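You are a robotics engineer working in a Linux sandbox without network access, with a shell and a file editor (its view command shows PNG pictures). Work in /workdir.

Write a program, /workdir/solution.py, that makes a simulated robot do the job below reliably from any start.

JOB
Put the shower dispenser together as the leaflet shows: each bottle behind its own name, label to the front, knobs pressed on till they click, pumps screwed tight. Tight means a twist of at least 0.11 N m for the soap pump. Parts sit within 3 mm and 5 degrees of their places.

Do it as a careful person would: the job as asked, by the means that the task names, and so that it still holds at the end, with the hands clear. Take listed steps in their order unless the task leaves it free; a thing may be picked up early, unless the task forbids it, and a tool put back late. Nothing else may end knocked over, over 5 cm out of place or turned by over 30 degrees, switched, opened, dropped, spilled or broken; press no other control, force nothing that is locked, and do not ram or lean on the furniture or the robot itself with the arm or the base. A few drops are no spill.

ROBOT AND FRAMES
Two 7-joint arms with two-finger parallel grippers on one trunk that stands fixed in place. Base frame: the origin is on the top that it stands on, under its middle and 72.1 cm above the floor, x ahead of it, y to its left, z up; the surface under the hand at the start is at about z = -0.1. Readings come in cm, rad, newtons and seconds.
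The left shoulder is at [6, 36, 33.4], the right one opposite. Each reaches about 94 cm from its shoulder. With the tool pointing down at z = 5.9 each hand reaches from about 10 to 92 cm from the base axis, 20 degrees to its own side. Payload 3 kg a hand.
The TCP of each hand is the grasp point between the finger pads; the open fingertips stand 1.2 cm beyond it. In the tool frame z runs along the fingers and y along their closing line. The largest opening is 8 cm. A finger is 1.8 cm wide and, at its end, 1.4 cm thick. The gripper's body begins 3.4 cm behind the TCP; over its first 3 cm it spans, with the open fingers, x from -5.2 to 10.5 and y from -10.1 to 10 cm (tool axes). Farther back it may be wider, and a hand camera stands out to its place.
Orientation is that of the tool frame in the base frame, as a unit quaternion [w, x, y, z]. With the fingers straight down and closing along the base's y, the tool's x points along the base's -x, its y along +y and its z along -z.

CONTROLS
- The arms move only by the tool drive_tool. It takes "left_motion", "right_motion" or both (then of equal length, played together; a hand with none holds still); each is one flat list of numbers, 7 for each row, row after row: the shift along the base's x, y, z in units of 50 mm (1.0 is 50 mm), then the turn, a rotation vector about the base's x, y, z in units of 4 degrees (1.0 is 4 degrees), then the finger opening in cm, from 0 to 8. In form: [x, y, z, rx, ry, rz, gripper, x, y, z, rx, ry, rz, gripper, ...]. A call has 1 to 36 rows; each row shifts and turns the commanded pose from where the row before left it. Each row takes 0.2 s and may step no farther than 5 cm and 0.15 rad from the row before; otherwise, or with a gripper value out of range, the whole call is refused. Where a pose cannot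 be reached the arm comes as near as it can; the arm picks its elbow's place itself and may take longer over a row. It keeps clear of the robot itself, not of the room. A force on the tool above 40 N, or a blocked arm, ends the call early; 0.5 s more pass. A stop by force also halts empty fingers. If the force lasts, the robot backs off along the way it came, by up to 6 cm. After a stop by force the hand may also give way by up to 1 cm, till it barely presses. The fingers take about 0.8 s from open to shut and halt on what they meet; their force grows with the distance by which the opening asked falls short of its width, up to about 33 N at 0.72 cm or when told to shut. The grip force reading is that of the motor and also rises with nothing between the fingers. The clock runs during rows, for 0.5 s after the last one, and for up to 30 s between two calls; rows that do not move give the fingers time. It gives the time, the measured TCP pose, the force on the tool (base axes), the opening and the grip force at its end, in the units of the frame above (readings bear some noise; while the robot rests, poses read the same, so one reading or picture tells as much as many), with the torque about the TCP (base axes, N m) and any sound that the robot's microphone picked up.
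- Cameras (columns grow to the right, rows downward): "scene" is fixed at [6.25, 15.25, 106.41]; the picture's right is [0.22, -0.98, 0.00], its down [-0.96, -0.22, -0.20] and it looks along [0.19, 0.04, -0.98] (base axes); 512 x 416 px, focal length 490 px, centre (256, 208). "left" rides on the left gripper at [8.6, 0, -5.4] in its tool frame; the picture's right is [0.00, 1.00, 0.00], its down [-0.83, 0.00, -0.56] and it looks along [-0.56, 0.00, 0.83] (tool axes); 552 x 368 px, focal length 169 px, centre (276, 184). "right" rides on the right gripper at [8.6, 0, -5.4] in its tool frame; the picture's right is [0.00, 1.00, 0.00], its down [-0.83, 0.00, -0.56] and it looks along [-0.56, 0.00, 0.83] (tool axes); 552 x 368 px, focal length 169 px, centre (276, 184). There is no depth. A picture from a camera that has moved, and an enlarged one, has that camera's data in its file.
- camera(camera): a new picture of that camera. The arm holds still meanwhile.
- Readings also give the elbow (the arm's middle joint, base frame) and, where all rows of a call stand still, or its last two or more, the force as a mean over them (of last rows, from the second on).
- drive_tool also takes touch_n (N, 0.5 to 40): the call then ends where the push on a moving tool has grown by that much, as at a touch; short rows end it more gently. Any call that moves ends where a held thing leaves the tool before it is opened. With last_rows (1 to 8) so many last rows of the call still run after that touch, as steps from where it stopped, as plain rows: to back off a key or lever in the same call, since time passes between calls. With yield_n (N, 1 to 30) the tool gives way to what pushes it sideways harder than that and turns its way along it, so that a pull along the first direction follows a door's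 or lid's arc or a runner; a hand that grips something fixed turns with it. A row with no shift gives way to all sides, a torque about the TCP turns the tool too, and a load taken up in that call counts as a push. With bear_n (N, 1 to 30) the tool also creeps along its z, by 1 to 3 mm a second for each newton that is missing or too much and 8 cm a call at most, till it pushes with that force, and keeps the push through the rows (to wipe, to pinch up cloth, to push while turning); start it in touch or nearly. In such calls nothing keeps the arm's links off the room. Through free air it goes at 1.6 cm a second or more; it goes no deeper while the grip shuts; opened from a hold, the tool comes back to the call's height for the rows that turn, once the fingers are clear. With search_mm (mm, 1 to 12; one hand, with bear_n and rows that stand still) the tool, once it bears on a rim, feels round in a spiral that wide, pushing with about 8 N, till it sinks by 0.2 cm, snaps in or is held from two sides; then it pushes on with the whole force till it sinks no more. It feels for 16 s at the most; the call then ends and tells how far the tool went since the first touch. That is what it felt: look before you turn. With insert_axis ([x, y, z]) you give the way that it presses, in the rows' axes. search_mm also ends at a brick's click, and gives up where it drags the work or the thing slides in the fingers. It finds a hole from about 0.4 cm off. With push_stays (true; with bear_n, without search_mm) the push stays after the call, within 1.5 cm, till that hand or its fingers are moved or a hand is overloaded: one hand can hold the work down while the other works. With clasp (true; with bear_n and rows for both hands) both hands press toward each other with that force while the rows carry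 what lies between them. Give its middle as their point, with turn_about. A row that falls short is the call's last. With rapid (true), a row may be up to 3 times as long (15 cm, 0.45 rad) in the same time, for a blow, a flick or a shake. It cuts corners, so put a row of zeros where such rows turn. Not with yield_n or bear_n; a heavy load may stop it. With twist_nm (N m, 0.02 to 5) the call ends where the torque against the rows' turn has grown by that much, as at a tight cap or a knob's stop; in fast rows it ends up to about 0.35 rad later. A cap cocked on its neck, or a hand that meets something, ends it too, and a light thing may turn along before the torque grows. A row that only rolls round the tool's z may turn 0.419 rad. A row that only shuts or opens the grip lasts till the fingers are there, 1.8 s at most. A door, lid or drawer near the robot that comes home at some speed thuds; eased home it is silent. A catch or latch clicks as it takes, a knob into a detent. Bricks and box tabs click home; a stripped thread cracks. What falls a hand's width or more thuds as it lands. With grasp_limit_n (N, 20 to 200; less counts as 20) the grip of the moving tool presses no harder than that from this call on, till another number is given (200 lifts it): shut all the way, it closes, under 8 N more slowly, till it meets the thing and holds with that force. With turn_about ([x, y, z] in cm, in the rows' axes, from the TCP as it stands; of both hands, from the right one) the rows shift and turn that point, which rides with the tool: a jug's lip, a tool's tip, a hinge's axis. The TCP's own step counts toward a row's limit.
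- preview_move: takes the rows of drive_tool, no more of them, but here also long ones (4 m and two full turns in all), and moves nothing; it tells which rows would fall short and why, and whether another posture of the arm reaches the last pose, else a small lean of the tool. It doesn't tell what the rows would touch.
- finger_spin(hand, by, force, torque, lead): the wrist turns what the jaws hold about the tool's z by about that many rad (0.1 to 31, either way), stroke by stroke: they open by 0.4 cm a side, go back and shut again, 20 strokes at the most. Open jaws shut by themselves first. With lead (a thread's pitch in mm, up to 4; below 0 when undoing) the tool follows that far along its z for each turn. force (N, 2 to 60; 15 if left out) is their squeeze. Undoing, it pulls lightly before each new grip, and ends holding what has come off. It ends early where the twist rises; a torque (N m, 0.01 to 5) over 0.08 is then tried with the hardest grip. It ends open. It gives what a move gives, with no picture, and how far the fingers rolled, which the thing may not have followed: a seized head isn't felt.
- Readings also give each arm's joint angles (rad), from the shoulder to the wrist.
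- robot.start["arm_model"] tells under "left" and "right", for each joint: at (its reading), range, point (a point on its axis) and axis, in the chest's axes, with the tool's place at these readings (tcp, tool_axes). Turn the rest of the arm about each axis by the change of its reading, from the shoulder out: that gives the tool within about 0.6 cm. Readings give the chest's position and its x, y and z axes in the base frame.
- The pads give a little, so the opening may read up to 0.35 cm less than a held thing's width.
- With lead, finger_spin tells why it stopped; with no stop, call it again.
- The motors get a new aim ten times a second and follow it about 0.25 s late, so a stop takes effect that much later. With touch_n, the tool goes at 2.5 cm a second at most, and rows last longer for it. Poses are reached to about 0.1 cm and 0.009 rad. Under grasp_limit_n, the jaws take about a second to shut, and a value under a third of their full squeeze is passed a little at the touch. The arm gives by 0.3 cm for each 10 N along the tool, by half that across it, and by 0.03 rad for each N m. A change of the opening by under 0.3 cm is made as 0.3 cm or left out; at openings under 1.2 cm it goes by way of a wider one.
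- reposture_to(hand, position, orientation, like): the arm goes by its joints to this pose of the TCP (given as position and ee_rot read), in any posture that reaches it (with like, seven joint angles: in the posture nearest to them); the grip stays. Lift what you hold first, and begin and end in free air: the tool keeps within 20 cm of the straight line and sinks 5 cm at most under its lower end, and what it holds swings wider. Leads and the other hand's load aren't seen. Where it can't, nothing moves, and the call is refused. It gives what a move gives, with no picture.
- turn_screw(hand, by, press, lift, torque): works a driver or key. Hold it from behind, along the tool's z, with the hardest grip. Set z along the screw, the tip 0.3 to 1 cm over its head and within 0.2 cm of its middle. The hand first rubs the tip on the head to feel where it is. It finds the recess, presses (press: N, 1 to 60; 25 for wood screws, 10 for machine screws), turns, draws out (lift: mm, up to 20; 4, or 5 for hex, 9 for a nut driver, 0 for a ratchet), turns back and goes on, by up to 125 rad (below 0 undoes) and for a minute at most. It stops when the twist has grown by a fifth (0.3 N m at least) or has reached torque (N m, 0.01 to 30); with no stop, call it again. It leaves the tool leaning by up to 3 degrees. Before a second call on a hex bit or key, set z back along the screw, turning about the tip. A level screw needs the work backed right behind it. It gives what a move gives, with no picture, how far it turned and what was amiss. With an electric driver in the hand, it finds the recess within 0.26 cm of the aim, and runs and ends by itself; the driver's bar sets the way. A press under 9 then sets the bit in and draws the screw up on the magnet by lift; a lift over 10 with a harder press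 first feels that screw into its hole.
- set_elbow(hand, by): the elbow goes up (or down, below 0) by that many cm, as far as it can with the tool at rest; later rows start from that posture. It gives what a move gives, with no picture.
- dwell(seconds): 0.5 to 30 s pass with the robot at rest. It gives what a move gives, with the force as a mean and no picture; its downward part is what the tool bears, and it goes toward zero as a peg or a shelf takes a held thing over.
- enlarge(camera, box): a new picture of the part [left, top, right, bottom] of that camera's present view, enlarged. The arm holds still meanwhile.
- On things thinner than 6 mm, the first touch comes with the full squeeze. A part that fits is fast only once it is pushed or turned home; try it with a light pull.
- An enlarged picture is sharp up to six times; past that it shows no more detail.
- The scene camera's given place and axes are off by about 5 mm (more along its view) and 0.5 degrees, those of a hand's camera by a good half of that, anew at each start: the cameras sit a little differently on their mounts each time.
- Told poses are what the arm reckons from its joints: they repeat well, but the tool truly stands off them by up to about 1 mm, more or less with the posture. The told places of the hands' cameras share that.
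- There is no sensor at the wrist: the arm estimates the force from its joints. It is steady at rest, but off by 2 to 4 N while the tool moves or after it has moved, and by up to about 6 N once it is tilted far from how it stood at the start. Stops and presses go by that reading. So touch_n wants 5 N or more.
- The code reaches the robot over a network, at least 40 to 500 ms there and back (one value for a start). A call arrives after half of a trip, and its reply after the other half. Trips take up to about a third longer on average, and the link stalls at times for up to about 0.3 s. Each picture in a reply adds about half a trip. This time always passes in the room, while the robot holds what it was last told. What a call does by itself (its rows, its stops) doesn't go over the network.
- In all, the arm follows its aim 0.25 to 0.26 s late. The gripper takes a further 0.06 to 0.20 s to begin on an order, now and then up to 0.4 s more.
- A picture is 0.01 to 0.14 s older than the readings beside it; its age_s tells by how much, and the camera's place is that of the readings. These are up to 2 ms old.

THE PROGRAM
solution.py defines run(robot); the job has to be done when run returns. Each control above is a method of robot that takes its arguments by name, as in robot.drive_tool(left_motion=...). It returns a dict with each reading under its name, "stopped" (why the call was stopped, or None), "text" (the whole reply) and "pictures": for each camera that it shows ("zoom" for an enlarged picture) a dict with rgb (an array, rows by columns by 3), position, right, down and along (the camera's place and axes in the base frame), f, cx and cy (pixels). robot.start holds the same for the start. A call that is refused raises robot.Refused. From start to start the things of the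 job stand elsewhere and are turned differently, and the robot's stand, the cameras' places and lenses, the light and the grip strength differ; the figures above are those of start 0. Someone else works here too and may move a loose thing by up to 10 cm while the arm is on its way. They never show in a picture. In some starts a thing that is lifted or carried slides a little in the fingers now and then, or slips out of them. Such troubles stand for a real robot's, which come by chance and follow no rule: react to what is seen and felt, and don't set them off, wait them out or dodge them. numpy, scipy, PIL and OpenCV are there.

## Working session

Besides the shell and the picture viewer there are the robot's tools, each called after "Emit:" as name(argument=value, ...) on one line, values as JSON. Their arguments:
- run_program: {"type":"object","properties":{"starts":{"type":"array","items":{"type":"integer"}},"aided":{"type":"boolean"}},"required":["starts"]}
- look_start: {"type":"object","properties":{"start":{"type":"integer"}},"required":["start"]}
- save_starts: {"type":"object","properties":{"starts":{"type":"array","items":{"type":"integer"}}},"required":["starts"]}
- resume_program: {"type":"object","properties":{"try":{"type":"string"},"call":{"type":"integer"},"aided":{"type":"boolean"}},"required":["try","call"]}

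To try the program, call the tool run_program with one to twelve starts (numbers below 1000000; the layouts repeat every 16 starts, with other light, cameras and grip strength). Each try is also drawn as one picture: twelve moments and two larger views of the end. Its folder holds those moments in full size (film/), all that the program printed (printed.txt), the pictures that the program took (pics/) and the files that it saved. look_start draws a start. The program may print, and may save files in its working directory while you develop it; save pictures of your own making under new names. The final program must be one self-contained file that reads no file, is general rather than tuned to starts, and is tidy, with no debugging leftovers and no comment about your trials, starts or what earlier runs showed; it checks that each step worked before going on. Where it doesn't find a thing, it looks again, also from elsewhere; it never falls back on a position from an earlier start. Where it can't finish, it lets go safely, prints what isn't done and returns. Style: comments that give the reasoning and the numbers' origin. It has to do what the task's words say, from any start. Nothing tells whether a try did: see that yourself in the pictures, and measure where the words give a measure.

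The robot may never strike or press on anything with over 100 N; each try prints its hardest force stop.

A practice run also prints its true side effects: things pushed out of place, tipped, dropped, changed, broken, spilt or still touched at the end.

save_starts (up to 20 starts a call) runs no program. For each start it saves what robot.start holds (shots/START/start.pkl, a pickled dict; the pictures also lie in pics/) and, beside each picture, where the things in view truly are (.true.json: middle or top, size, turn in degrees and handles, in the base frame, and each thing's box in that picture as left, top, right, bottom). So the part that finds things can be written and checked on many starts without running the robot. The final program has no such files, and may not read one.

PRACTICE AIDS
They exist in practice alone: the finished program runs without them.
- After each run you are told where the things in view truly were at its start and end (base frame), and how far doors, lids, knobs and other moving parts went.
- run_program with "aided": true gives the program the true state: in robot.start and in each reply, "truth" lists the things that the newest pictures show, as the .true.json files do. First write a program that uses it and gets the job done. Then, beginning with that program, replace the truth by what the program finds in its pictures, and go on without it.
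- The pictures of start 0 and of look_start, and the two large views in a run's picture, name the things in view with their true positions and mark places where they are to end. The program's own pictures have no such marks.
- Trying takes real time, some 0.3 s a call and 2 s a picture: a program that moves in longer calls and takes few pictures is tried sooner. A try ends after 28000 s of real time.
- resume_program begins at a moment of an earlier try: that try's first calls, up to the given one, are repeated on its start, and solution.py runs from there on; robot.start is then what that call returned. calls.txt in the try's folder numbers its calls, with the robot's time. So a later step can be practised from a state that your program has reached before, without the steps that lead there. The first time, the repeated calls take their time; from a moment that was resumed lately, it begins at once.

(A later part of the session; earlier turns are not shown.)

```bash
cd /workdir; cat src/75_survey.py src/80_job.py
```

```text
# ---------------------------------------------------------------------------
# Keeping track of where things are
# ---------------------------------------------------------------------------

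def patch(half_wide, y, low, high):
    """Sample points on an upright face."""
    return np.array([(x, y, z) for x in np.linspace(-half_wide, half_wide, 9) for z in np.linspace(low, high, 5)])


class Survey:
    """Finds the kit on the table, and keeps the things' poses up to date."""

    FOUND = 0.3         # a search score that only the thing itself reaches
    CLEAR = 0.45        # ... and that it reaches only in its true pose
    SEEN = 0.5          # a rightly placed shape finds over 0.6 of its edges, a misplaced one under 0.4

    def __init__(self, kit, eyes):
        self.kit, self.eyes, self.body, self.room = kit, eyes, eyes.body, eyes.room
        self.first = [eyes.view(picture, camera) for camera, picture in eyes.robot.start["pictures"].items()]

    def begin(self):
        """Find the table, calibrate the cameras, and find all things. What stands tall comes first."""
        kit, room, eyes = self.kit, self.room, self.eyes
        room.table, room.width = find_table(self.first)
        views = self.overview()
        for hand in HANDS:
            eyes.find_fingers(hand, [view for view in self.first + views if view.camera == hand])
        room.table, room.width = find_table([view for view in self.first + views if view.camera != "scene"])
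        views += [view for view in self.first if view.camera == "scene"]
        dump('survey.pkl', [raw(v) for v in views]) #DEV
        self.find((kit.leaflet, kit.caddy), views)
        self.locate(kit.leaflet, kit.caddy)
        room.cruise = BOTTLE_HIGH
        views += self.calibrate()
        for part in kit.parts:
            part.lose()
        self.find((*kit.bottles, kit.bar, kit.dish, *kit.pumps), views)
        self.locate(*kit.bottles, kit.bar, kit.dish, *kit.pumps)
        self.find_rack(views)
        self.find(kit.knobs, views)
        self.locate(*kit.knobs)
        more = itertools.accumulate([view] for view in self.side_views(kit.caddy.corners()))
        if not kit.bottles[0].seats and not any(self.read_names(views) for views in more):
            raise Trouble("the names on the caddy could not be read")
        room.bar_rest = kit.bar.pose
        for t in kit.things: print(t.name, P(t.pose), getattr(t, 'facing', '')) #DEV

    def overview(self):
        """Pictures nearly straight down, from over four spots of the table."""
        room, eyes, views = self.room, self.eyes, []
        for hand, across in (("left", 30), ("right", -4), ("right", -32), ("left", 10)):
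            yaws = heading(room.table) + rad([-50, -25, 0, 25, 50])
            if eyes.stand_over(hand, apply(room.table, (-46, across, 0)), (44, 50), yaws, (0.3, 0.5), (0, 0.15)):
                views.append(eyes.wide(hand))
        return views

    def hands_for(self, spot):
        """An empty hand first, then the one with the spot nearer to the middle of its reach."""
        body = self.body
        return sorted(HANDS, key=lambda hand: (body.load[hand] is not None,
                                               abs(np.linalg.norm((spot - body.arms[hand].shoulder)[:2]) - 48)))

    def looks(self, thing):
        """Fresh pictures: of where the thing last was, then of the whole table, spot by spot."""
        eyes, room = self.eyes, self.room
        spots = [apply(room.table, (deep, across, 0)) for across in (0, -26, 26, -52, 52) for deep in (-52, -28)]
        if thing.last_pose is not None:
            last = apply(thing.last_pose, thing.shape.middle)
            spots = [last] + sorted(spots, key=lambda spot: np.linalg.norm(spot - last))
        for spot in spots:
            for hand in self.hands_for(spot):
                if eyes.stand_over(hand, spot, (30, 36, 44), heading(room.table) + rad(np.arange(-90, 91, 30)), (0.2, 0.45),
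                                   (0, 0.2)):
                    yield [eyes.wide(hand), eyes.wide("scene")]
                    break

    def locate(self, *things):
        """Go looking for those of the things whose place isn't known. That may show that others have moved too."""
        for reviewing in (True, False):
            for thing in things:
                if thing.pose is None:
                    self.seek(thing, reviewing)

    def seek(self, thing, reviewing):
        examined = []
        for count, views in enumerate(self.looks(thing)):
            for moved in self.review(views[0]) if reviewing else ():
                self.find([moved], views, self.CLEAR)
            if thing in self.kit.parts:
                score, guess = self.eyes.search(thing, views, thing.rests)
                print('seek', thing.name, round(score, 2), P(guess)) #DEV
                # On top of something it isn't found as a thing on the table, so its last place is examined too.
                guesses = [guess] * (score > 0.8 * self.FOUND) + [thing.last_pose] * (count == 0)
                for guess in guesses:
                    if thing.pose is None and guess is not None and all(apart(guess, other) > 3 for other in examined):
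                        examined.append(guess)
                        self.examine(thing, guess)
            else:
                self.find([thing], views)
            if thing.pose is not None:
                return
        raise Trouble(f"the {thing.name} is nowhere to be seen")

    def examine(self, part, guess):
        """Find out from three sides how a part lies that was dropped, pushed or moved."""
        eyes, views = self.eyes, []
        around = np.vstack([apply(guess, part.shape.corners)] * 2)
        around[len(around) // 2:, 2] = self.room.level
        for view in self.side_views(around, 3.0):
            views.append(view)
            if len(views) == 3:
                break
        dump(f'ex_{eyes.robot.n}.pkl', (self.kit.parts.index(part), guess, [raw(v) for v in views])); checkpoint(eyes, f'x{eyes.robot.n}') #DEV
        score, pose = eyes.search_freely(part, views, guess) if len(views) > 1 else (0, None)
        print('examined', part.name, round(score, 2), P(pose)) #DEV
        for v in views: show(v, [(part.shape, guess if pose is None else pose)], 'exam') #DEV
        if score > self.CLEAR:
            usual = shift(*pose[:2, 3], self.room.level) @ spin(z=heading(pose)) @ part.rests[0]
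            part.askew = np.abs(apply(usual, part.shape.corners) - apply(pose, part.shape.corners)).max() > 0.35
            part.fallen = tilt(pose) > 0.35 and part.shape in FALLEN_GRASPS
            self.note(part, pose if part.askew else usual, views)

    def review(self, view):
        """Check the loose things that this picture shows well. Returns those that are no longer there."""
        held = [load[0] for load in self.body.load.values() if load]
        gone = []
        for part in self.kit.parts:
            if part.pose is not None and part.seat is None and part not in held:
                score, share = likeness(view, part, part.pose, self.eyes.hidden(view, part))
                sight = view.pose[:3, 3] - part.middle
                if share > 0.7 and np.linalg.norm(sight) < min(40, 2.2 * sight[2]):
                    if score < 0.35: print('   review', part.name, round(score, 2), round(share, 2)) #DEV
                    if score < 0.25:
                        gone.append(part)
        for part in gone:
            part.lose()
        return gone

    def find(self, things, views, enough=FOUND):
        """Look for things that stand in their usual way."""
        for thing in things:
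            score, pose = self.eyes.search(thing, views)
            print('find', thing.name, round(score, 2), P(pose)) #DEV
            if score > enough:
                self.note(thing, pose, views)
                thing.askew = thing.fallen = False
            else:
                thing.lose()

    def confirm(self, part, view, roughly=False):
        """Measure the part anew, and raise Trouble unless it is about where it was taken to be."""
        planned = part.pose
        if roughly:
            score, share = likeness(view, part, planned, self.eyes.hidden(view, part))
            if share < 0.6 or score > 0.55 or part.askew:
                return
        if part.askew:
            spread = (0.3, 0.3, 0.02, 0.02, 0.02, 0.1)
            pose, support = self.eyes.measure(part, planned, [view], spread, (0.5, 0.2, 0), frame(part.middle))
            print('   confirm', P(pose), round(support, 2)) #DEV
            part.pose = pose if support > self.SEEN else None
        else:
            self.find([part], [view])
        show(view, [(part.shape, planned if part.pose is None else part.pose)], 'pick') #DEV
        if part.pose is None or apart(part.pose, planned) > 1.2 or angle_between(part.pose, planned) > 0.25 + 3 * roughly:
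            part.last_pose = planned
            part.lose()
            raise Trouble(f"the {part.name} is not where it was")
        if roughly:
            part.pose = planned

    def note(self, thing, pose, views):
        """Take a newly found pose. Of those that look alike, keep the one nearest to the old."""
        stayed = thing.pose is not None and apart(pose, thing.pose) < 1.2
        if stayed:
            pose = thing.aligned(pose, thing.pose)
            stayed = angle_between(pose, thing.pose) < 0.25
        thing.pose = pose
        if thing.shape is CADDY:
            self.kit.move_caddy(pose)
        if thing.shape is BOTTLE:
            thing.clues *= stayed
            self.read_label(thing, views)

    def find_rack(self, views):
        """The rack is as brown as the table, so it is found from the pumps that stand in it."""
        kit = self.kit
        spots = np.array([pump.pose[:2, 3] for pump in kit.pumps])
        along = np.linalg.svd(spots - spots.mean(0))[2][0]
        guess = shift(*spots.mean(0), self.room.level) @ spin(z=np.arctan2(along[1], along[0]))
        kit.rack.pose = self.eyes.measure(kit.rack, guess, views, (0.3, 0.3, 0, 0, 0, 0.03), (0.4, 0))[0]
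        for pump in kit.pumps:
            pump.bearers = [kit.rack]

    def calibrate(self):
        """Both hand cameras see their own fingers, and the caddy from its front left and front right."""
        eyes, caddy, fingers, views, around = self.eyes, self.kit.caddy, [], [], []
        before = {hand: eyes.mount_error[hand].copy() for hand in HANDS}
        for hand in HANDS:
            front = heading(caddy.pose) + np.pi / 2
            for yaws, behind in (((-75, -55, -35), (0.1, 0.4, 0.7)), ((10, 30, 50), (0.6, 0.8))):
                if eyes.stand_over(hand, caddy.middle, (23, 27), front + rad(yaws), (-0.2, 0, 0.25), behind) \
                        or eyes.stand_over(hand, caddy.middle, (25, 32), front + 2 * rad(yaws)):
                    views.append(eyes.close(hand, caddy.corners(), 1.5))
                fingers += eyes.finger_views(hand)
            around.append(eyes.wide(hand))
        dump('cal.pkl', [[raw(v) for v in vs] for vs in (fingers, views, around)]) #DEV
        support = eyes.calibrate(fingers, caddy, views) if views else 0
        print('cal', support, {h: np.round(e * [1, 1, 1, 57, 57, 57], 2) for h, e in eyes.mount_error.items()}, P(caddy.pose)) #DEV
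        if support < self.SEEN:
            for hand in HANDS:
                eyes.mount_error[hand][:] = before[hand]
            caddy.lose()
            raise Trouble("the pictures of the caddy do not agree")
        self.room.level = caddy.pose[2, 3]
        self.read_names(views)
        return around

    def face_colour(self, thing, pose, points, colour, views):
        """How much a face that looks along -y has this colour, and how many pixels show it."""
        total = pixels = 0.0
        spots = apply(pose, points)
        for view in views:
            sight = view.pose[:3, 3] - spots.mean(0)
            slant = -unit(sight) @ pose[:3, 1]
            shown = view.shows(spots, self.room.placed([thing]))
            shown &= sample(view.robot.astype(np.uint8), view.project(spots)) == 0
            if slant > 0.2 and shown.mean() > 0.5 and view.camera != "scene":
                area = np.ptp(points, axis=0)[[0, 2]].prod() * slant * shown.mean() * view.f ** 2 / (sight @ sight)
                total += area * sample(view.colours[colour], view.project(spots[shown])).mean()
                pixels += area
        return total / max(pixels, 1e-6), pixels

    def read_names(self, views):
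        """Each name plate has the colour of its bottle."""
        caddy, bottles = self.kit.caddy, self.kit.bottles
        shares = np.array([[self.face_colour(caddy, caddy.pose @ shift(x), patch(2.7, -0.8, 2.9, 3.7), bottle.colour,
                                             views)[0] for x in (-PITCH, 0, PITCH)] for bottle in bottles])
        print('names', shares.round(2).tolist()) #DEV
        order = max(itertools.permutations(range(3)), key=lambda slots: shares[range(3), slots].sum())
        if np.sort(shares[range(3), order])[1] > 0.25:
            for bottle, slot in zip(bottles, order):
                bottle.seats = [shift((slot - 1) * PITCH, ROW_Y, FLOOR)]
        return bool(bottles[0].seats)

    def read_label(self, bottle, views):
        """Turn the bottle's pose so that -y is the side most likely to have the label."""
        sides = [bottle.pose @ spin(z=k * np.pi / 2) for k in range(4)]
        bare, pixels = np.array([self.face_colour(bottle, side, patch(1.5, -2.62, 5.3, 7.2), bottle.colour, views)
                                 for side in sides]).T
        # A few pixels can mislead; some hundreds settle it.
        clues = (1 - 2 * bare) * np.minimum(pixels / 400, 1)
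        clues = np.where(np.abs(clues) > 0.8 * np.abs(bottle.clues), clues, bottle.clues)
        print('   label', bottle.name, bare, pixels.round(), clues) #DEV
        front = int(np.argmax(clues + (0.1, 0, 0, 0)))
        bottle.pose, bottle.clues = sides[front], np.roll(clues, -front)

    def side_views(self, points, spare=2.0):
        """Oblique pictures of these points, going round from the robot's side."""
        middle = (points.min(0) + points.max(0)) / 2
        for side in (0, 90, -90, 180, 45, -45):
            yaws = heading(self.room.table) + rad(side + np.array([0, 25, -25]))
            for hand in self.hands_for(middle):
                if self.eyes.stand_over(hand, middle, (23, 30), yaws, (-0.2, 0.1), (0.45, 0.7)):
                    self.body.set_opening(hand, 8)
                    yield self.eyes.close(hand, points, spare)
                    break

    def find_label(self, bottle):
        views = self.side_views(bottle.corners())
        while not bottle.facing:
            view = next(views, None)
            if view is None:
                raise Trouble(f"the label of the {bottle.name} was not seen")
            self.confirm(bottle, view)

    def measure_caddy(self, hand, good_view=False):
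        """A partial view tells the caddy's heading badly, so it keeps the old one unless it has plainly been moved."""
        caddy, eyes = self.kit.caddy, self.eyes
        views, riders = [eyes.close(hand, caddy.corners(), 1.0)], self.kit.seated()
        pose, support = eyes.measure(caddy, caddy.pose, views, (0.5, 0.5, 0.03, 0, 0, 0.05 if good_view else 0.001),
                                     (0.4, 0.15, 0), riders=riders)
        moved, better = eyes.measure(caddy, caddy.pose, views, (2, 2, 0.03, 0, 0, 0.2), (1.8, 0.9, 0.4, 0), riders=riders)
        print('   caddy', P(inverse(caddy.pose) @ pose), round(support, 2), P(inverse(caddy.pose) @ moved), round(better, 2)) #DEV
        if max(support, better) < self.SEEN:
            for thing in (caddy, *riders):
                thing.lose()
            raise Trouble("the caddy is not where it was")
        self.kit.move_caddy(moved if better > support + 0.06 else pose)
        show(views[0], [(t.shape, t.pose) for t in [caddy, *self.kit.seated()]], 'caddy', self.room) #DEV

    def view_seated(self, part):
        """A close picture of a part in the caddy: best from the front, but a pump from the side, where its nozzle shows."""
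        front = heading(self.kit.caddy.pose) + np.pi / 2
        best = ((55, 70, 85), (0.1, 0.3)) if part.shape is PUMP else ((5, 20, 40), (0.45, 0.65))
        signs = (-1) ** part.doubts if part.doubts else (1, -1)
        for sides, behind in (best, ((30, 50, 70, 100), (0, 0.25, 0.5))):
            for hand in sorted(HANDS, key=lambda hand: apart(self.body.tool(hand), part.pose)):
                if self.eyes.stand_over(hand, part.middle, (25, 30), front + rad(np.outer(signs, sides).ravel()),
                                        (-0.1, 0.2), behind):
                    self.body.set_opening(hand, 8)
                    self.measure_caddy(hand, good_view=True)
                    return self.eyes.close(hand, part.corners()[part.corners()[:, 2] > part.pose[2, 3] - 1], 1.5)
        raise NoWay(f"no hand can get a view of the {part.name}")

    def nozzle_lag(self, pump, view):
        """How far a seated pump has stayed behind the turn that the fingers gave it."""
        body = [(Shape(PUMP.solids[:3]), pump.pose)]
        hidden = view.robot | covered(view, body + [(PUMP, other.pose) for other in self.kit.pumps
                                                    if other.seat is not None and other is not pump])
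        nozzle = Thing("nozzle", NOZZLE, "dark", [])
        sighting = Sighting(view, NOZZLE, lambda x: inverse(view.pose) @ pump.pose @ spin(z=x[0]), body)
        # The nozzle meets a finger at 47 degrees, so it cannot lag much more than that.
        angles = rad(np.arange(-16, 65, 2))
        scores = [sighting.support([angle]) + np.prod(likeness(view, nozzle, pump.pose @ spin(z=angle), hidden))
                  for angle in angles]
        print('   nozzle', np.round(scores, 1)[::2]) #DEV
        return fit([sighting], [1.0], (0.2, 0), angles[[np.argmax(scores)]])[0]

    def is_in_seat(self, part, view):
        """Whether the picture shows the part where it should be, within the 3 mm and 5 degrees allowed.

        One picture tells height and lean badly, so a pose that differs in those has to fit clearly better."""
        yaw = 0.1 if part.period else 0
        pose, support = self.eyes.measure(part, part.pose, [view], (0.3, 0.3, 0.02, 0, 0, yaw), (0.3, 0.1, 0))
        raised, better = self.eyes.measure(part, part.pose, [view], (0.5, 0.5, 0.5, 0.05, 0.05, yaw), (0.8, 0.3, 0))
        print('   seat', part.name, P(inverse(part.pose) @ pose), round(support, 2), P(inverse(part.pose) @ raised), round(better, 2)) #DEV
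        if better > support + 0.13:
            pose, support = raised, better
        show(view, [(part.shape, pose)], 'seat') #DEV
        if part.shape is BOTTLE:
            self.read_label(part, [view])
        return support > 0.35 and apart(pose, part.pose) < 0.3 and angle_between(pose, part.pose) < rad(5)


# ---------------------------------------------------------------------------
# The job
# ---------------------------------------------------------------------------

class Job:
    ATTEMPTS = 12       # for each part
    DETOUR = 2.0        # the cost of setting a part down on the way, against that of awkward postures

    def __init__(self, robot):
        self.kit = Kit()
        self.room = Room(self.kit.things)
        self.body = Body(robot, self.room)
        self.eyes = Eyes(self.body)
        self.survey = Survey(self.kit, self.eyes)
        self.handling = Handling(self.survey)
        self.fitting = Fitting(self.handling)
        self.robot = robot #DEV

    def work(self):
        if not self.insist("looking round", self.survey.begin, lambda: self.room.bar_rest is not None, 4):
            return
        for part in self.kit.parts:
            checkpoint(self, self.kit.parts.index(part)) #DEV
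            # Later parts can go on over one that is in its place, even if it couldn't be confirmed.
            if not self.assemble(part) and part.seat is None:
                return

    def insist(self, what, step, is_done, attempts):
        for _ in range(attempts):
            try:
                self.clear_hands()
                step()
            except Trouble as trouble:
                print(f"{what}: {trouble}")
                print('TROUBLE at call', self.robot.n) #DEV
                checkpoint(self, f't{self.robot.n}') #DEV
            if is_done():
                return True
        return False

    def assemble(self, part):
        def step():
            self.survey.locate(self.kit.caddy, part, *self.kit.bottles, *self.kit.pumps)
            if part.seat is None:
                self.place(part)
            elif not part.doubts % 2 and part.shape in (KNOB, PUMP) and not part.clicked:
                self.fitting.fasten(part)
            if part.seat is not None:
                self.fitting.check(part)

        self.handling.tried.clear()
        return self.insist(part.name, step, lambda: part.done, self.ATTEMPTS)

    def place(self, part):
        """Carry the part to its seat or, if no good hold suits both ends, to a spot from where one does."""
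        handling, kit = self.handling, self.kit
        hand = next((hand for hand, load in self.body.load.items() if load), None)
        if hand is None:
            if tilt(part.pose) < 0.5:
                self.survey.find_label(part)
            picks = handling.picks(part)
            seats = [kit.caddy.pose @ seat for seat in kit.free_seats(part) if part.is_ready]
            ways = handling.ways(part, picks, seats)
            if picks and (not ways or ways[0][0] > picks[0][0] + self.DETOUR):
                relays = handling.ways(part, picks[:20], *handling.stations(part, picks[0][1]))
                if not ways or (relays and relays[0][0] + self.DETOUR < ways[0][0]):
                    print('RELAY') #DEV
                    return handling.set_down(handling.take(part, relays))
            hand = handling.take(part, ways)
        if not (part.is_ready and self.fitting.fit(hand)):
            handling.set_down(hand)

    def clear_hands(self):
        body = self.body
        for hand in HANDS:
            # What is in its seat may be fast there, and must not be pulled on.
            if body.load[hand] and body.load[hand][0].seat is not None:
                body.release(hand)
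            if not body.load[hand] and body.asked[hand] == 0:
                body.set_opening(hand, body.opening(hand) + 1.0, wait=3)
            body.rise(hand)

    def leave(self):
        self.clear_hands()
        for hand in HANDS:
            if self.body.load[hand]:
                self.handling.set_down(hand)
        self.clear_hands()


def run(robot):
    robot = Proxy(robot) #DEV
    job = Job(robot)
    for stage in (job.work, job.leave):
        try:
            stage()
        except Trouble as trouble:
            print(f"Stopped: {trouble}.")
    missing = [part.name for part in job.kit.parts if not part.done]
    print("Not done: " + ", ".join(missing) if missing else "The dispenser is put together.")
    print('cpu', time.process_time()) #DEV
```

```bash
cd /workdir; cat src/78_handle.py src/79_fit.py
```

```text
# ---------------------------------------------------------------------------
# Taking parts and setting them down
# ---------------------------------------------------------------------------

class Handling:
    GAPE = 1.4          # how much wider than a part the fingers open to take it
    LOOSE = 0.7         # ... and to let it go
    TOUCH = 7.0         # N; the force estimate is off by up to 4 N in motion

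    def __init__(self, survey):
        self.survey, self.kit, self.eyes, self.body, self.room = survey, survey.kit, survey.eyes, survey.body, survey.room
        self.tried = []     # (hand, posture) of the ways tried with the present part

    def clear_of(self, part, pose, tool):
        """How far the hand has to go straight up to be off the part, or the part out of what it stands in."""
        fingers = apply(pose, part.shape.corners)[:, 2].max() - tool[2, 3] + 1.9
        caddy = self.kit.caddy.pose
        if min(apart(pose, caddy @ seat) for seat in part.seats) < 4:
            return max(fingers, part.entry + 0.6)
        if part.shape is PUMP and tilt(pose) < 0.5:
            return TUBE + 0.8
        return fingers

    def dips(self, hand, part, poses, holds, spare):
        """Body.dips for each pose of the part and hold on it. Equal tool poses are planned once."""
        goals = np.array(poses) @ np.array(holds)
        keys = np.round(goals[:, :3].reshape(len(goals), -1), 2) + 0.0
        _, first, back = np.unique(keys, axis=0, return_index=True, return_inverse=True)
        heights = [self.clear_of(part, poses[k % len(poses)], goals[k]) for k in first]
        openings = np.array([part.width_at(holds[k % len(holds)]) + spare for k in first])
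        costs, joints = self.body.dips(hand, goals[first], heights, openings, self.body.surroundings(part))
        return costs[back.ravel()], joints[back.ravel()]

    def picks(self, part, cornered=False):
        """(cost, hand, hold, postures) of each way to take the part, the cheapest first."""
        found, holds = [], part.present_holds(cornered)
        for hand in HANDS * bool(holds):
            costs, joints = self.dips(hand, part, [part.pose], [hold for _, hold in holds], self.GAPE)
            found += [(cost + extra, hand, hold, postures)
                      for (extra, hold), cost, postures in zip(holds, costs, joints) if np.isfinite(cost)]
        if not cornered and sum(pick[0] < 3 for pick in found) < 5:
            return self.picks(part, True)
        return sorted(found, key=lambda pick: pick[0])

    def costs(self, hand, part, holds, poses, spare):
        """A table of what it costs to have the part in each of these holds (rows) at each of these poses."""
        costs = self.dips(hand, part, list(poses) * len(holds), [hold for hold in holds for _ in poses], spare)[0]
        return costs.reshape(len(holds), -1)

    def ways(self, part, picks, targets, onward=0.0):
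        """Those picks with which the part can go to one of the targets, at their whole cost, the cheapest first."""
        found = []
        for hand in HANDS:
            own = [pick for pick in picks if pick[1] == hand]
            if own and len(targets):
                ends = (self.costs(hand, part, [pick[2] for pick in own], targets, self.LOOSE) + onward).min(1)
                found += [(pick[0] + end, *pick[1:]) for pick, end in zip(own, ends) if np.isfinite(end)]
        return sorted(found, key=lambda way: way[0])

    def free_spots(self, part, hands, rest=np.eye(4)):
        """Poses with room all round, well within these hands' reach. A pump stands only in the rack."""
        room, body, kit = self.room, self.body, self.kit
        yaws = np.array([spin(z=heading(kit.caddy.pose) + yaw) for yaw in ALL_ROUND]) @ rest
        if part.shape is PUMP and tilt(rest) < 0.5:
            others = [pump.pose for pump in kit.pumps if pump is not part and pump.pose is not None]
            return np.vstack([frame(hole) @ yaws for hole in apply(kit.rack.pose, RACK_HOLES)
                              if all(apart(frame(hole), pose) > 2 for pose in others)])
        spots = apply(room.table, list(itertools.product(np.arange(-71, -15, 4), np.arange(-60, 61, 4), [room.level])))
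        poses = np.array([frame(spot) @ yaws for spot in spots])
        blocks = Blocks(room.placed([part]) + [(BAR, room.bar_rest)] + body.fixed)
        gaps = blocks.gap(*carried(poses.reshape(-1, 4, 4), load_balls(part.shape, np.eye(4))), 8.0).reshape(len(spots), -1)
        unease = sum(np.maximum(np.abs(np.linalg.norm((spots - body.arms[hand].shoulder)[:, :2], axis=1) - 51) - 12, 0)
                     for hand in hands) - 2 * gaps.max(1)
        chosen = []
        for k in np.argsort(unease):
            if len(chosen) < 5 and gaps[k].max() > 2 and all(np.linalg.norm(spots[k] - spots[other]) > 9 for other in chosen):
                chosen.append(k)
        return poses[chosen][gaps[chosen] > 2]

    def stations(self, part, hand, hold):
        """Poses in which this hand might leave the part, and what it would cost to get it from each to its seat."""
        extras, holds = (np.array(column) for column in zip(*part.holds))
        seats = [self.kit.caddy.pose @ seat for seat in self.kit.free_seats(part)]
        poses, costs = [], []
        for taker in HANDS:
            spots = self.free_spots(part, {hand, taker})
            if len(spots):
                onward = extras + self.costs(taker, part, holds, seats, self.LOOSE).min(1)
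                best = np.argsort(onward)[:3]
                poses += list(spots)
                # A spot with no known way on is still better than none.
                costs += list((onward[best, None] + self.costs(taker, part, holds[best], spots, self.GAPE)).min(0, initial=20))
        if part.fallen:
            # If this hold cannot stand it up, it is laid in the open, where a better one can be had.
            roll = np.arctan2(hold[1, 2], -hold[0, 2])
            spots = self.free_spots(part, {hand}, lying(part.shape, roll - wrap(roll, np.pi / 2) * (part.shape is BOTTLE)))
            poses += list(spots)
            costs += [8 + min(costs, default=0)] * len(spots)
        return poses, np.array(costs)

    def best_first(self, ways):
        """Up to eight of the ways. Each one tried counts against those like it, so that retries differ."""
        ways = list(ways)
        for _ in range(min(8, len(ways))):
            way = ways.pop(int(np.argmin([
                cost + 0.7 * sum(hand == used and np.abs(postures[0] - joints).max() < 0.4 for used, joints in self.tried)
                for cost, hand, _, postures in ways])))
            self.tried.append((way[1], way[3][0]))
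            yield way

    def way_in(self, hand, part, pose, hold, joints, spare):
        """Postures from travelling height down to the hold on the part, or None."""
        body = self.body
        balls = np.vstack([HAND_BALLS, finger_balls(part.width_at(hold) + spare)])
        way = body.way_out(hand, joints[1], balls, self.room.blocks([part], [(part.shape, pose)]),
                           load_balls(part.shape, inverse(hold)), body.surroundings(part))
        return way and [*way[::-1], joints[0]]

    def come_near(self, hand, way):
        """Travel to the start of a way in. Its tool poses from there, or None if the robot won't go it."""
        if way is None:
            return None
        rolled = [way[-1] + angle * (np.arange(7) == 6) for angle in ALL_ROUND[::3]]
        try:
            self.body.travel(hand, way[0], [joints for leg in zip(way, way[1:]) for joints in np.linspace(*leg, 3)] + rolled)
        except NoWay as reason:
            print('   no way', reason) #DEV
            return None
        poses = list(self.body.arms[hand].tool_pose(way))
        return poses[1:] if self.body.can_glide(hand, poses[1:] + poses[-2::-1]) else None

    def approach(self, part, ways):
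        """Bring open fingers over the part, in the first of these ways that the robot can go: (hand, hold)."""
        body = self.body
        for cost, hand, hold, joints in self.best_first(ways):
            print('take', part.name, hand, round(cost, 2), P(hold), joints[0]) #DEV
            poses = self.come_near(hand, self.way_in(hand, part, part.pose, hold, joints, self.GAPE))
            if poses:
                break
        else:
            raise NoWay(f"the {part.name} is out of reach")
        body.set_opening(hand, part.width_at(hold) + self.GAPE)
        view = self.eyes.wide(hand)
        if part.seat is None:
            self.survey.confirm(part, view, roughly=True)
        for gone in self.survey.review(view):
            raise Trouble(f"the {gone.name} is not where it was")
        body.descend(hand, poses[:-1])
        print('   legs', len(poses), 'drift', body.joints(hand) - joints[1]) #DEV
        return hand, hold

    def grip(self, hand, part, hold):
        """Go down to the hold from straight above it, and shut the fingers."""
        body, goal = self.body, part.pose @ hold
        body.glide_exactly(hand, shift(z=body.tool(hand)[2, 3] - goal[2, 3]) @ goal, 0.08)
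        body.step_to(hand, goal, speed=2.5, touch_n=self.TOUCH)
        if apart(body.tool(hand), goal) > 0.25:
            raise Trouble(f"the fingers met something on their way round the {part.name}")
        grip = inverse(body.tool(hand)) @ part.pose
        # At full speed the jaws would hit the dish's thin rim with a jolt.
        body.set_opening(hand, 0, wait=3, grasp_limit_n=30.0 if part.shape is DISH else 200.0)
        print('   width', body.opening(hand)) #DEV
        if not -0.5 < body.opening(hand) - part.width_at(hold) < 0.3:
            raise Trouble(f"the fingers did not close on the {part.name}")
        body.load[hand] = part, grip

    def take(self, part, ways):
        """Grip and lift the part. Returns the hand."""
        hand, hold = self.approach(part, ways)
        self.survey.confirm(part, self.eyes.close(hand, part.corners(), 2.0))
        self.grip(hand, part, hold)
        self.body.rise(hand)
        self.measure_grip(hand)
        return hand

    def measure_grip(self, hand):
        """See how the part really sits in the fingers. The pads leave it little play but along their faces."""
        body, eyes, (part, grip) = self.body, self.eyes, self.body.load[hand]
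        body.settle()
        tool = body.tool(hand)
        part.pose = tool @ grip
        view = eyes.close(hand, part.corners(), 1.0)
        spread = (0.3, 0.05, 0.1, 0.02, 0.05, 0.05 if part.period else 0)
        pose, support = eyes.measure(part, part.pose, [view], spread, (0.6, 0.2, 0, 0), axes=tool)
        if support < 0.68:
            # Under the usual 0.7 to 0.85: it may have slid or swung between the pads.
            wide = eyes.wide(hand)
            slid = [tool @ shift(x, 0, z) @ spin(y=angle) @ grip for x in np.arange(-1.2, 1.3, 0.6)
                    for z in np.arange(-0.5, 1.6, 0.5) for angle in np.sinh(np.linspace(-3, 3, 15)) / 8]
            found = [(likeness(wide, part, trial, wide.robot)[0], trial) for trial in slid]
            for _, trial in sorted(found, key=lambda entry: -entry[0])[:6]:
                trial = eyes.measure(part, trial, [wide], (0.5, 0.05, 0.5, 0.02, 0.2, spread[5]), (0.6, 0.2), axes=tool)[0]
                trial, better = eyes.measure(part, trial, [view], spread, (0.2, 0, 0), axes=tool)
                if better > support + 0.05:
                    pose, support = trial, better
        part.pose, body.load[hand] = pose, (part, inverse(tool) @ pose)
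        d = body.load[hand][1] @ inverse(grip); print('   grip', d[:3, 3], np.degrees(turn_vector(d[:3, :3])), round(support, 2)) #DEV
        show(view, [(part.shape, part.pose)], 'grip') #DEV
        change = body.load[hand][1] @ inverse(grip)
        if apart(change, np.eye(4)) > 0.5 or angle_between(change, np.eye(4)) > 0.15:
            raise Trouble(f"the {part.name} has slid in the fingers, so its way is planned anew")

    def bring(self, hand, targets, onward=0.0):
        """Carry the load to just over the handiest of these poses; returns its index."""
        part, grip = self.body.load[hand]
        raised = [shift(z=0.2) @ target for target in targets]
        costs, joints = self.dips(hand, part, raised, [inverse(grip)], self.LOOSE)
        costs += onward
        for _, _, k, _ in self.best_first((costs[k], hand, k, joints[k]) for k in np.flatnonzero(np.isfinite(costs))):
            poses = self.come_near(hand, self.way_in(hand, part, raised[k], inverse(grip), joints[k], self.LOOSE))
            if poses:
                self.body.descend(hand, poses[:-1])
                print('   legs', len(poses), 'drift', self.body.joints(hand) - joints[k, 1], joints[k, 1]) #DEV
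                return k
        raise NoWay(f"the {part.name} cannot be brought to its place as it is held")

    def hold_at(self, hand, pose):
        self.body.glide_exactly(hand, pose @ inverse(self.body.load[hand][1]))

    def lower(self, hand, pose, beyond=0.5, force=TOUCH, speed=1.5):
        """Let the load down toward a pose until it meets something. Returns how far above it that is."""
        part = self.body.load[hand][0]
        self.body.step(hand, UP * (pose[2, 3] - part.pose[2, 3] - beyond), speed=speed, touch_n=force)
        print('   lowered', P(inverse(pose) @ part.pose), self.body.force(hand), bool(self.body.readings["stopped"])) #DEV
        return part.pose[2, 3] - pose[2, 3]

    def set_down(self, hand):
        """Leave the load on the table or in the rack, to take it anew from there."""
        (part, grip), rack = self.body.load[hand], self.kit.rack
        spots, onward = self.stations(part, hand, inverse(grip))
        spot = spots[self.bring(hand, spots, onward)]
        print('   station', P(spot)) #DEV
        in_rack = part.shape is PUMP and tilt(spot) < 0.5
        if in_rack:
            view = self.eyes.close(hand, rack.corners(), 1.0)
            seen = self.eyes.measure(rack, rack.pose, [view], (0.3, 0.3, 0, 0, 0, 0.01), (0.4, 0.15, 0))[0]
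            print('   rack', P(inverse(rack.pose) @ seen)); show(view, [(RACK, seen)], 'rack') #DEV
            spot, rack.pose = seen @ inverse(rack.pose) @ spot, seen
        self.measure_grip(hand)
        self.hold_at(hand, shift(z=1.0 + TUBE * in_rack) @ spot)
        if self.lower(hand, spot, speed=2.0) > 0.4:
            raise Trouble(f"something is under the {part.name}")
        self.body.release(hand, self.GAPE)
        part.pose, part.askew, part.fallen = spot, False, False
        self.body.rise(hand)
        if tilt(spot) > 0.5:
            part.lose()


# ---------------------------------------------------------------------------
# Fitting parts to the caddy
# ---------------------------------------------------------------------------

class Fitting:
    HOME = 0.25         # a part that stops higher than this above its seat isn't in (3 mm are allowed)
    GIVE = np.array([0.015, 0.015, 0.03])       # cm by which the arm yields to a newton
    OVERRUN = 0.5       # rad past the thread's end: plain to see, yet the nozzle stays clear of the fingers

    def __init__(self, handling):
        self.handling, self.survey = handling, handling.survey
        self.kit, self.eyes, self.body = handling.kit, handling.eyes, handling.body

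    def fit(self, hand):
        """Put the load in its place, make it fast if it is a knob or a pump, and let go. False if it can't get there."""
        part = self.body.load[hand][0]
        seats = self.kit.free_seats(part)
        try:
            seat = seats[self.handling.bring(hand, [self.kit.caddy.pose @ seat for seat in seats])]
        except NoWay:
            return False
        self.aim(hand)
        work = {DISH: self.lay_in, KNOB: self.press_on, PUMP: self.set_on}.get(part.shape, self.slide_in)
        work(hand, part, seat)
        self.body.release(hand, self.handling.LOOSE)
        return True

    def fasten(self, part):
        """Come back to a knob or a pump that is in its place, but still loose."""
        handling = self.handling
        hand, hold = handling.approach(part, handling.picks(part))
        self.survey.measure_caddy(hand)
        if part.shape is PUMP:
            handling.grip(hand, part, hold)
            self.screw(hand, part)
            self.body.release(hand, handling.LOOSE)
        else:
            # Shut fingertips on its top cannot slide along it, as a grip can.
            self.body.set_opening(hand, 0, wait=3)
            tips = frame(apply(part.pose, (0, 0, KNOB_HIGH + 0.5)), self.body.tool(hand)[:3, :3])
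            self.body.glide_exactly(hand, tips @ shift(z=-FINGERTIP))
            self.press(hand, part, self.body.force(hand))

    def check(self, part):
        """See whether the part is in its seat, and fast if it has to be."""
        view, fast = self.survey.view_seated(part), part.clicked or part.shape is not KNOB
        if part.shape is PUMP:
            lag = self.survey.nozzle_lag(part, view)
            self.turn(part, -lag)
            print('   lag', round(lag, 2), 'turned', round(part.turned, 2)) #DEV
            fast = lag > self.OVERRUN / 3
        if not self.survey.is_in_seat(part, view):
            part.doubts += 1
            # A second look may clear the doubt. If not, what isn't fast yet is taken out and put in again.
            if part.doubts % 2 == 0 and not (part.clicked or part.turned):
                part.seat = None
            raise Trouble(f"the {part.name} does not look properly seated")
        part.done = fast

    def aim(self, hand):
        """Measure load and caddy with one camera in one posture, so that their errors cancel."""
        body, caddy, here = self.body, self.kit.caddy, self.body.tool(hand)
        if body.load[hand][0].shape in (BAR, DISH):
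            # These hide what they go onto, so the hand steps aside for the picture, best to the front.
            front = -here[:3, 1] * np.sign(here[:3, 1] @ caddy.pose[:3, 1])
            asides = [frame(side * front + back * here[:3, 0] * (1, 1, 0) + up * UP) @ here
                      for side in (5, -5, 3) for up in (1.5, 6, 12) for back in (3, 0)]
            body.glide(hand, next((aside for aside in asides if body.is_free(hand, aside)), here), speed=4.0)
        self.survey.measure_caddy(hand)
        if apart(body.tool(hand), here) > 1:
            body.glide(hand, here, speed=4.0)
        self.handling.measure_grip(hand)

    def feel_in(self, hand, part, seat):
        """The part bears on a rim: feel round for the opening. Returns its height above the seat."""
        self.body.step(hand, wait=3, bear_n=10.0, search_mm=4.0, insert_axis=[0.0, 0.0, -1.0])
        print('   FELT', P(inverse(self.kit.caddy.pose @ seat) @ part.pose)) #DEV
        return (inverse(self.kit.caddy.pose @ seat) @ part.pose)[2, 3]

    def slide_in(self, hand, part, seat, height=None):
        goal = self.kit.caddy.pose @ seat
        self.handling.hold_at(hand, shift(z=height or part.entry + 0.4) @ goal)
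        if self.handling.lower(hand, goal) > self.HOME:
            self.feel_in(hand, part, seat)
            if self.handling.lower(hand, goal) > self.HOME:
                raise Trouble(f"the {part.name} did not go down into its place")
        self.kit.put(part, seat)

    def lay_in(self, hand, dish, seat):
        """The dish has 1 mm of play to the wall behind it, so it comes down farther out, to just over the lip."""
        out = self.kit.caddy.pose @ shift(y=-0.5) @ seat
        self.handling.hold_at(hand, shift(z=dish.entry + 0.4) @ out)
        if self.handling.lower(hand, shift(z=0.65) @ out, beyond=0) > 0.4:
            raise Trouble("the dish met something on its way down")
        self.slide_in(hand, dish, seat, 0.65)

    # -- knobs ------------------------------------------------------------------

    def press(self, hand, knob, unloaded):
        """Push down step by step until it clicks, up to a third over the 25 N that such a fit may take."""
        body = self.body
        for _ in range(18):
            push = body.force(hand) - unloaded
            print('   press', body.tool(hand)[:3, 3], push, body.heard) #DEV
            if "snap" in body.heard or push[2] > 31:
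                break
            # It needs a straight push, and a stretched arm strays sideways as it presses.
            body.step(hand, (*(self.GIVE * push)[:2], -0.13), speed=0.7)
        knob.clicked = "snap" in body.heard
        body.step(hand, self.GIVE * (body.force(hand) - unloaded), speed=2.5)
        print('   eased', body.tool(hand)[:3, 3], body.force(hand) - unloaded, body.heard) #DEV

    def press_on(self, hand, knob, seat):
        goal = self.kit.caddy.pose @ seat
        self.handling.hold_at(hand, shift(z=knob.entry + 0.3) @ goal)
        unloaded, self.body.heard = self.body.force(hand), ""
        # Its bore is a sliding fit that takes about 10 N.
        if self.handling.lower(hand, goal, force=12.0, speed=0.6) > 1.0 and self.feel_in(hand, knob, seat) > 1.0:
            raise Trouble("the knob did not find its pin")
        self.kit.put(knob, seat)
        self.press(hand, knob, unloaded)

    # -- pumps --------------------------------------------------------------------

    def set_on(self, hand, pump, seat):
        handling = self.handling
        handling.hold_at(hand, shift(z=pump.entry + 0.4) @ self.kit.caddy.pose @ seat)
        if handling.lower(hand, shift(z=2.0) @ self.kit.caddy.pose @ seat, beyond=0, speed=2.5) > 0.5:
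            raise Trouble("the pump's tube did not go into the bottle")
        self.aim(hand)
        goal = self.kit.caddy.pose @ seat
        handling.hold_at(hand, shift(z=1.5) @ goal)
        if handling.lower(hand, goal, speed=1.0) > 0.4 and self.feel_in(hand, pump, seat) > 0.4:
            raise Trouble("the pump's collar did not go over the neck")
        self.kit.put(pump, seat)
        pump.turned = 0.0
        self.screw(hand, pump)

    def turn(self, pump, angle):
        """Note that the pump has gone on down its thread."""
        pump.turned += angle
        self.kit.put(pump, pump.seat @ shift(z=-LEAD * angle / (2 * np.pi)) @ spin(z=-angle))

    def room_to_turn(self, hand, pump, way):
        """How far the hand can go round the pump: clockwise (way 1), which tightens, or back (-1)."""
        body, arm, axis = self.body, self.body.arms[hand], frame(pump.pose[:3, 3])
        here = body.tool(hand)
        most = abs((arm.high if way * arm.roll_sign > 0 else arm.low)[6] - body.joints(hand)[6]) - 0.2
        if tilt(here) < np.pi - 0.1:
            most = min(most, 0.65)      # a leaning hand would swing the whole arm round
        poses = [axis @ spin(z=-way * angle) @ inverse(axis) @ here for angle in np.arange(0.1, most, 0.1)]
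        return 0.1 * body.free_steps(hand, poses, body.surroundings(pump), HAND_BALLS)

    def shift_grip(self, hand, pump):
        """Let go, pass over the nozzle, and take the head again with the wrist wound back."""
        body = self.body
        body.release(hand, self.handling.GAPE)
        body.step(hand, 2.4 * UP, speed=5.0)
        above = shift(z=2.4) @ pump.pose @ pump.holds[0][1]
        skew = heading(body.tool(hand)) - heading(above)
        if tilt(body.tool(hand)) < np.pi - 0.05:
            body.glide(hand, above @ spin(z=-skew), speed=4.0)
        # The nozzle may point to either side of the hand, so the holds are half a turn apart.
        back = self.room_to_turn(hand, pump, -1)
        back -= (skew + back) % np.pi
        if back < 0.3:
            raise Trouble("the hand has no room to turn the pump")
        body.step(hand, twist=back * UP, rate=1.5)
        self.handling.grip(hand, pump, pump.holds[0][1] @ spin(z=-skew - back))

    def screw(self, hand, pump):
        """Turn the pump to its thread's end and on, so that the fingers, at their full grip, slip round its head.

        That takes about 0.4 N m, and it shows afterwards as a lag of the nozzle. The torque estimate is off by
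        0.2 N m, too much to tell 0.11 by, so it only guards against a much harder stop."""
        body = self.body
        end = THREAD if pump.turned < THREAD else pump.turned + np.pi
        while pump.turned < end + self.OVERRUN - 0.05:
            # The overrun is made slowly and in one grip.
            last = pump.turned > end - 0.25
            wanted = end + (self.OVERRUN if last else -0.15) - pump.turned
            leaning = pump.turned > 0 and tilt(body.tool(hand)) < np.pi - 0.1
            if leaning or self.room_to_turn(hand, pump, 1) < (wanted if last else 0.3):
                self.shift_grip(hand, pump)
            angle, before = min(self.room_to_turn(hand, pump, 1), wanted), body.tool(hand)
            # The thread takes the collar under a light push.
            push = {"bear_n": 5.0} if pump.turned == 0 or end > THREAD else {}
            stopped = body.step(hand, -UP * LEAD * angle / (2 * np.pi), -angle * UP, rate=0.3 if last or end > THREAD else 0.74,
                                twist_nm=0.8 if last else 0.5, turn_about=(pump.pose - before)[:3, 3].tolist(), **push)["stopped"]
            angle = (heading(before) - heading(body.tool(hand)) + 0.3) % (2 * np.pi) - 0.3
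            print('   turned', round(pump.turned + angle, 2), stopped, P(inverse(self.kit.caddy.pose) @ pump.pose), body.force(hand), body.readings[f'{hand}_ft_torque']) #DEV
            self.turn(pump, angle)
            if stopped or angle < 0.05:
                break
```

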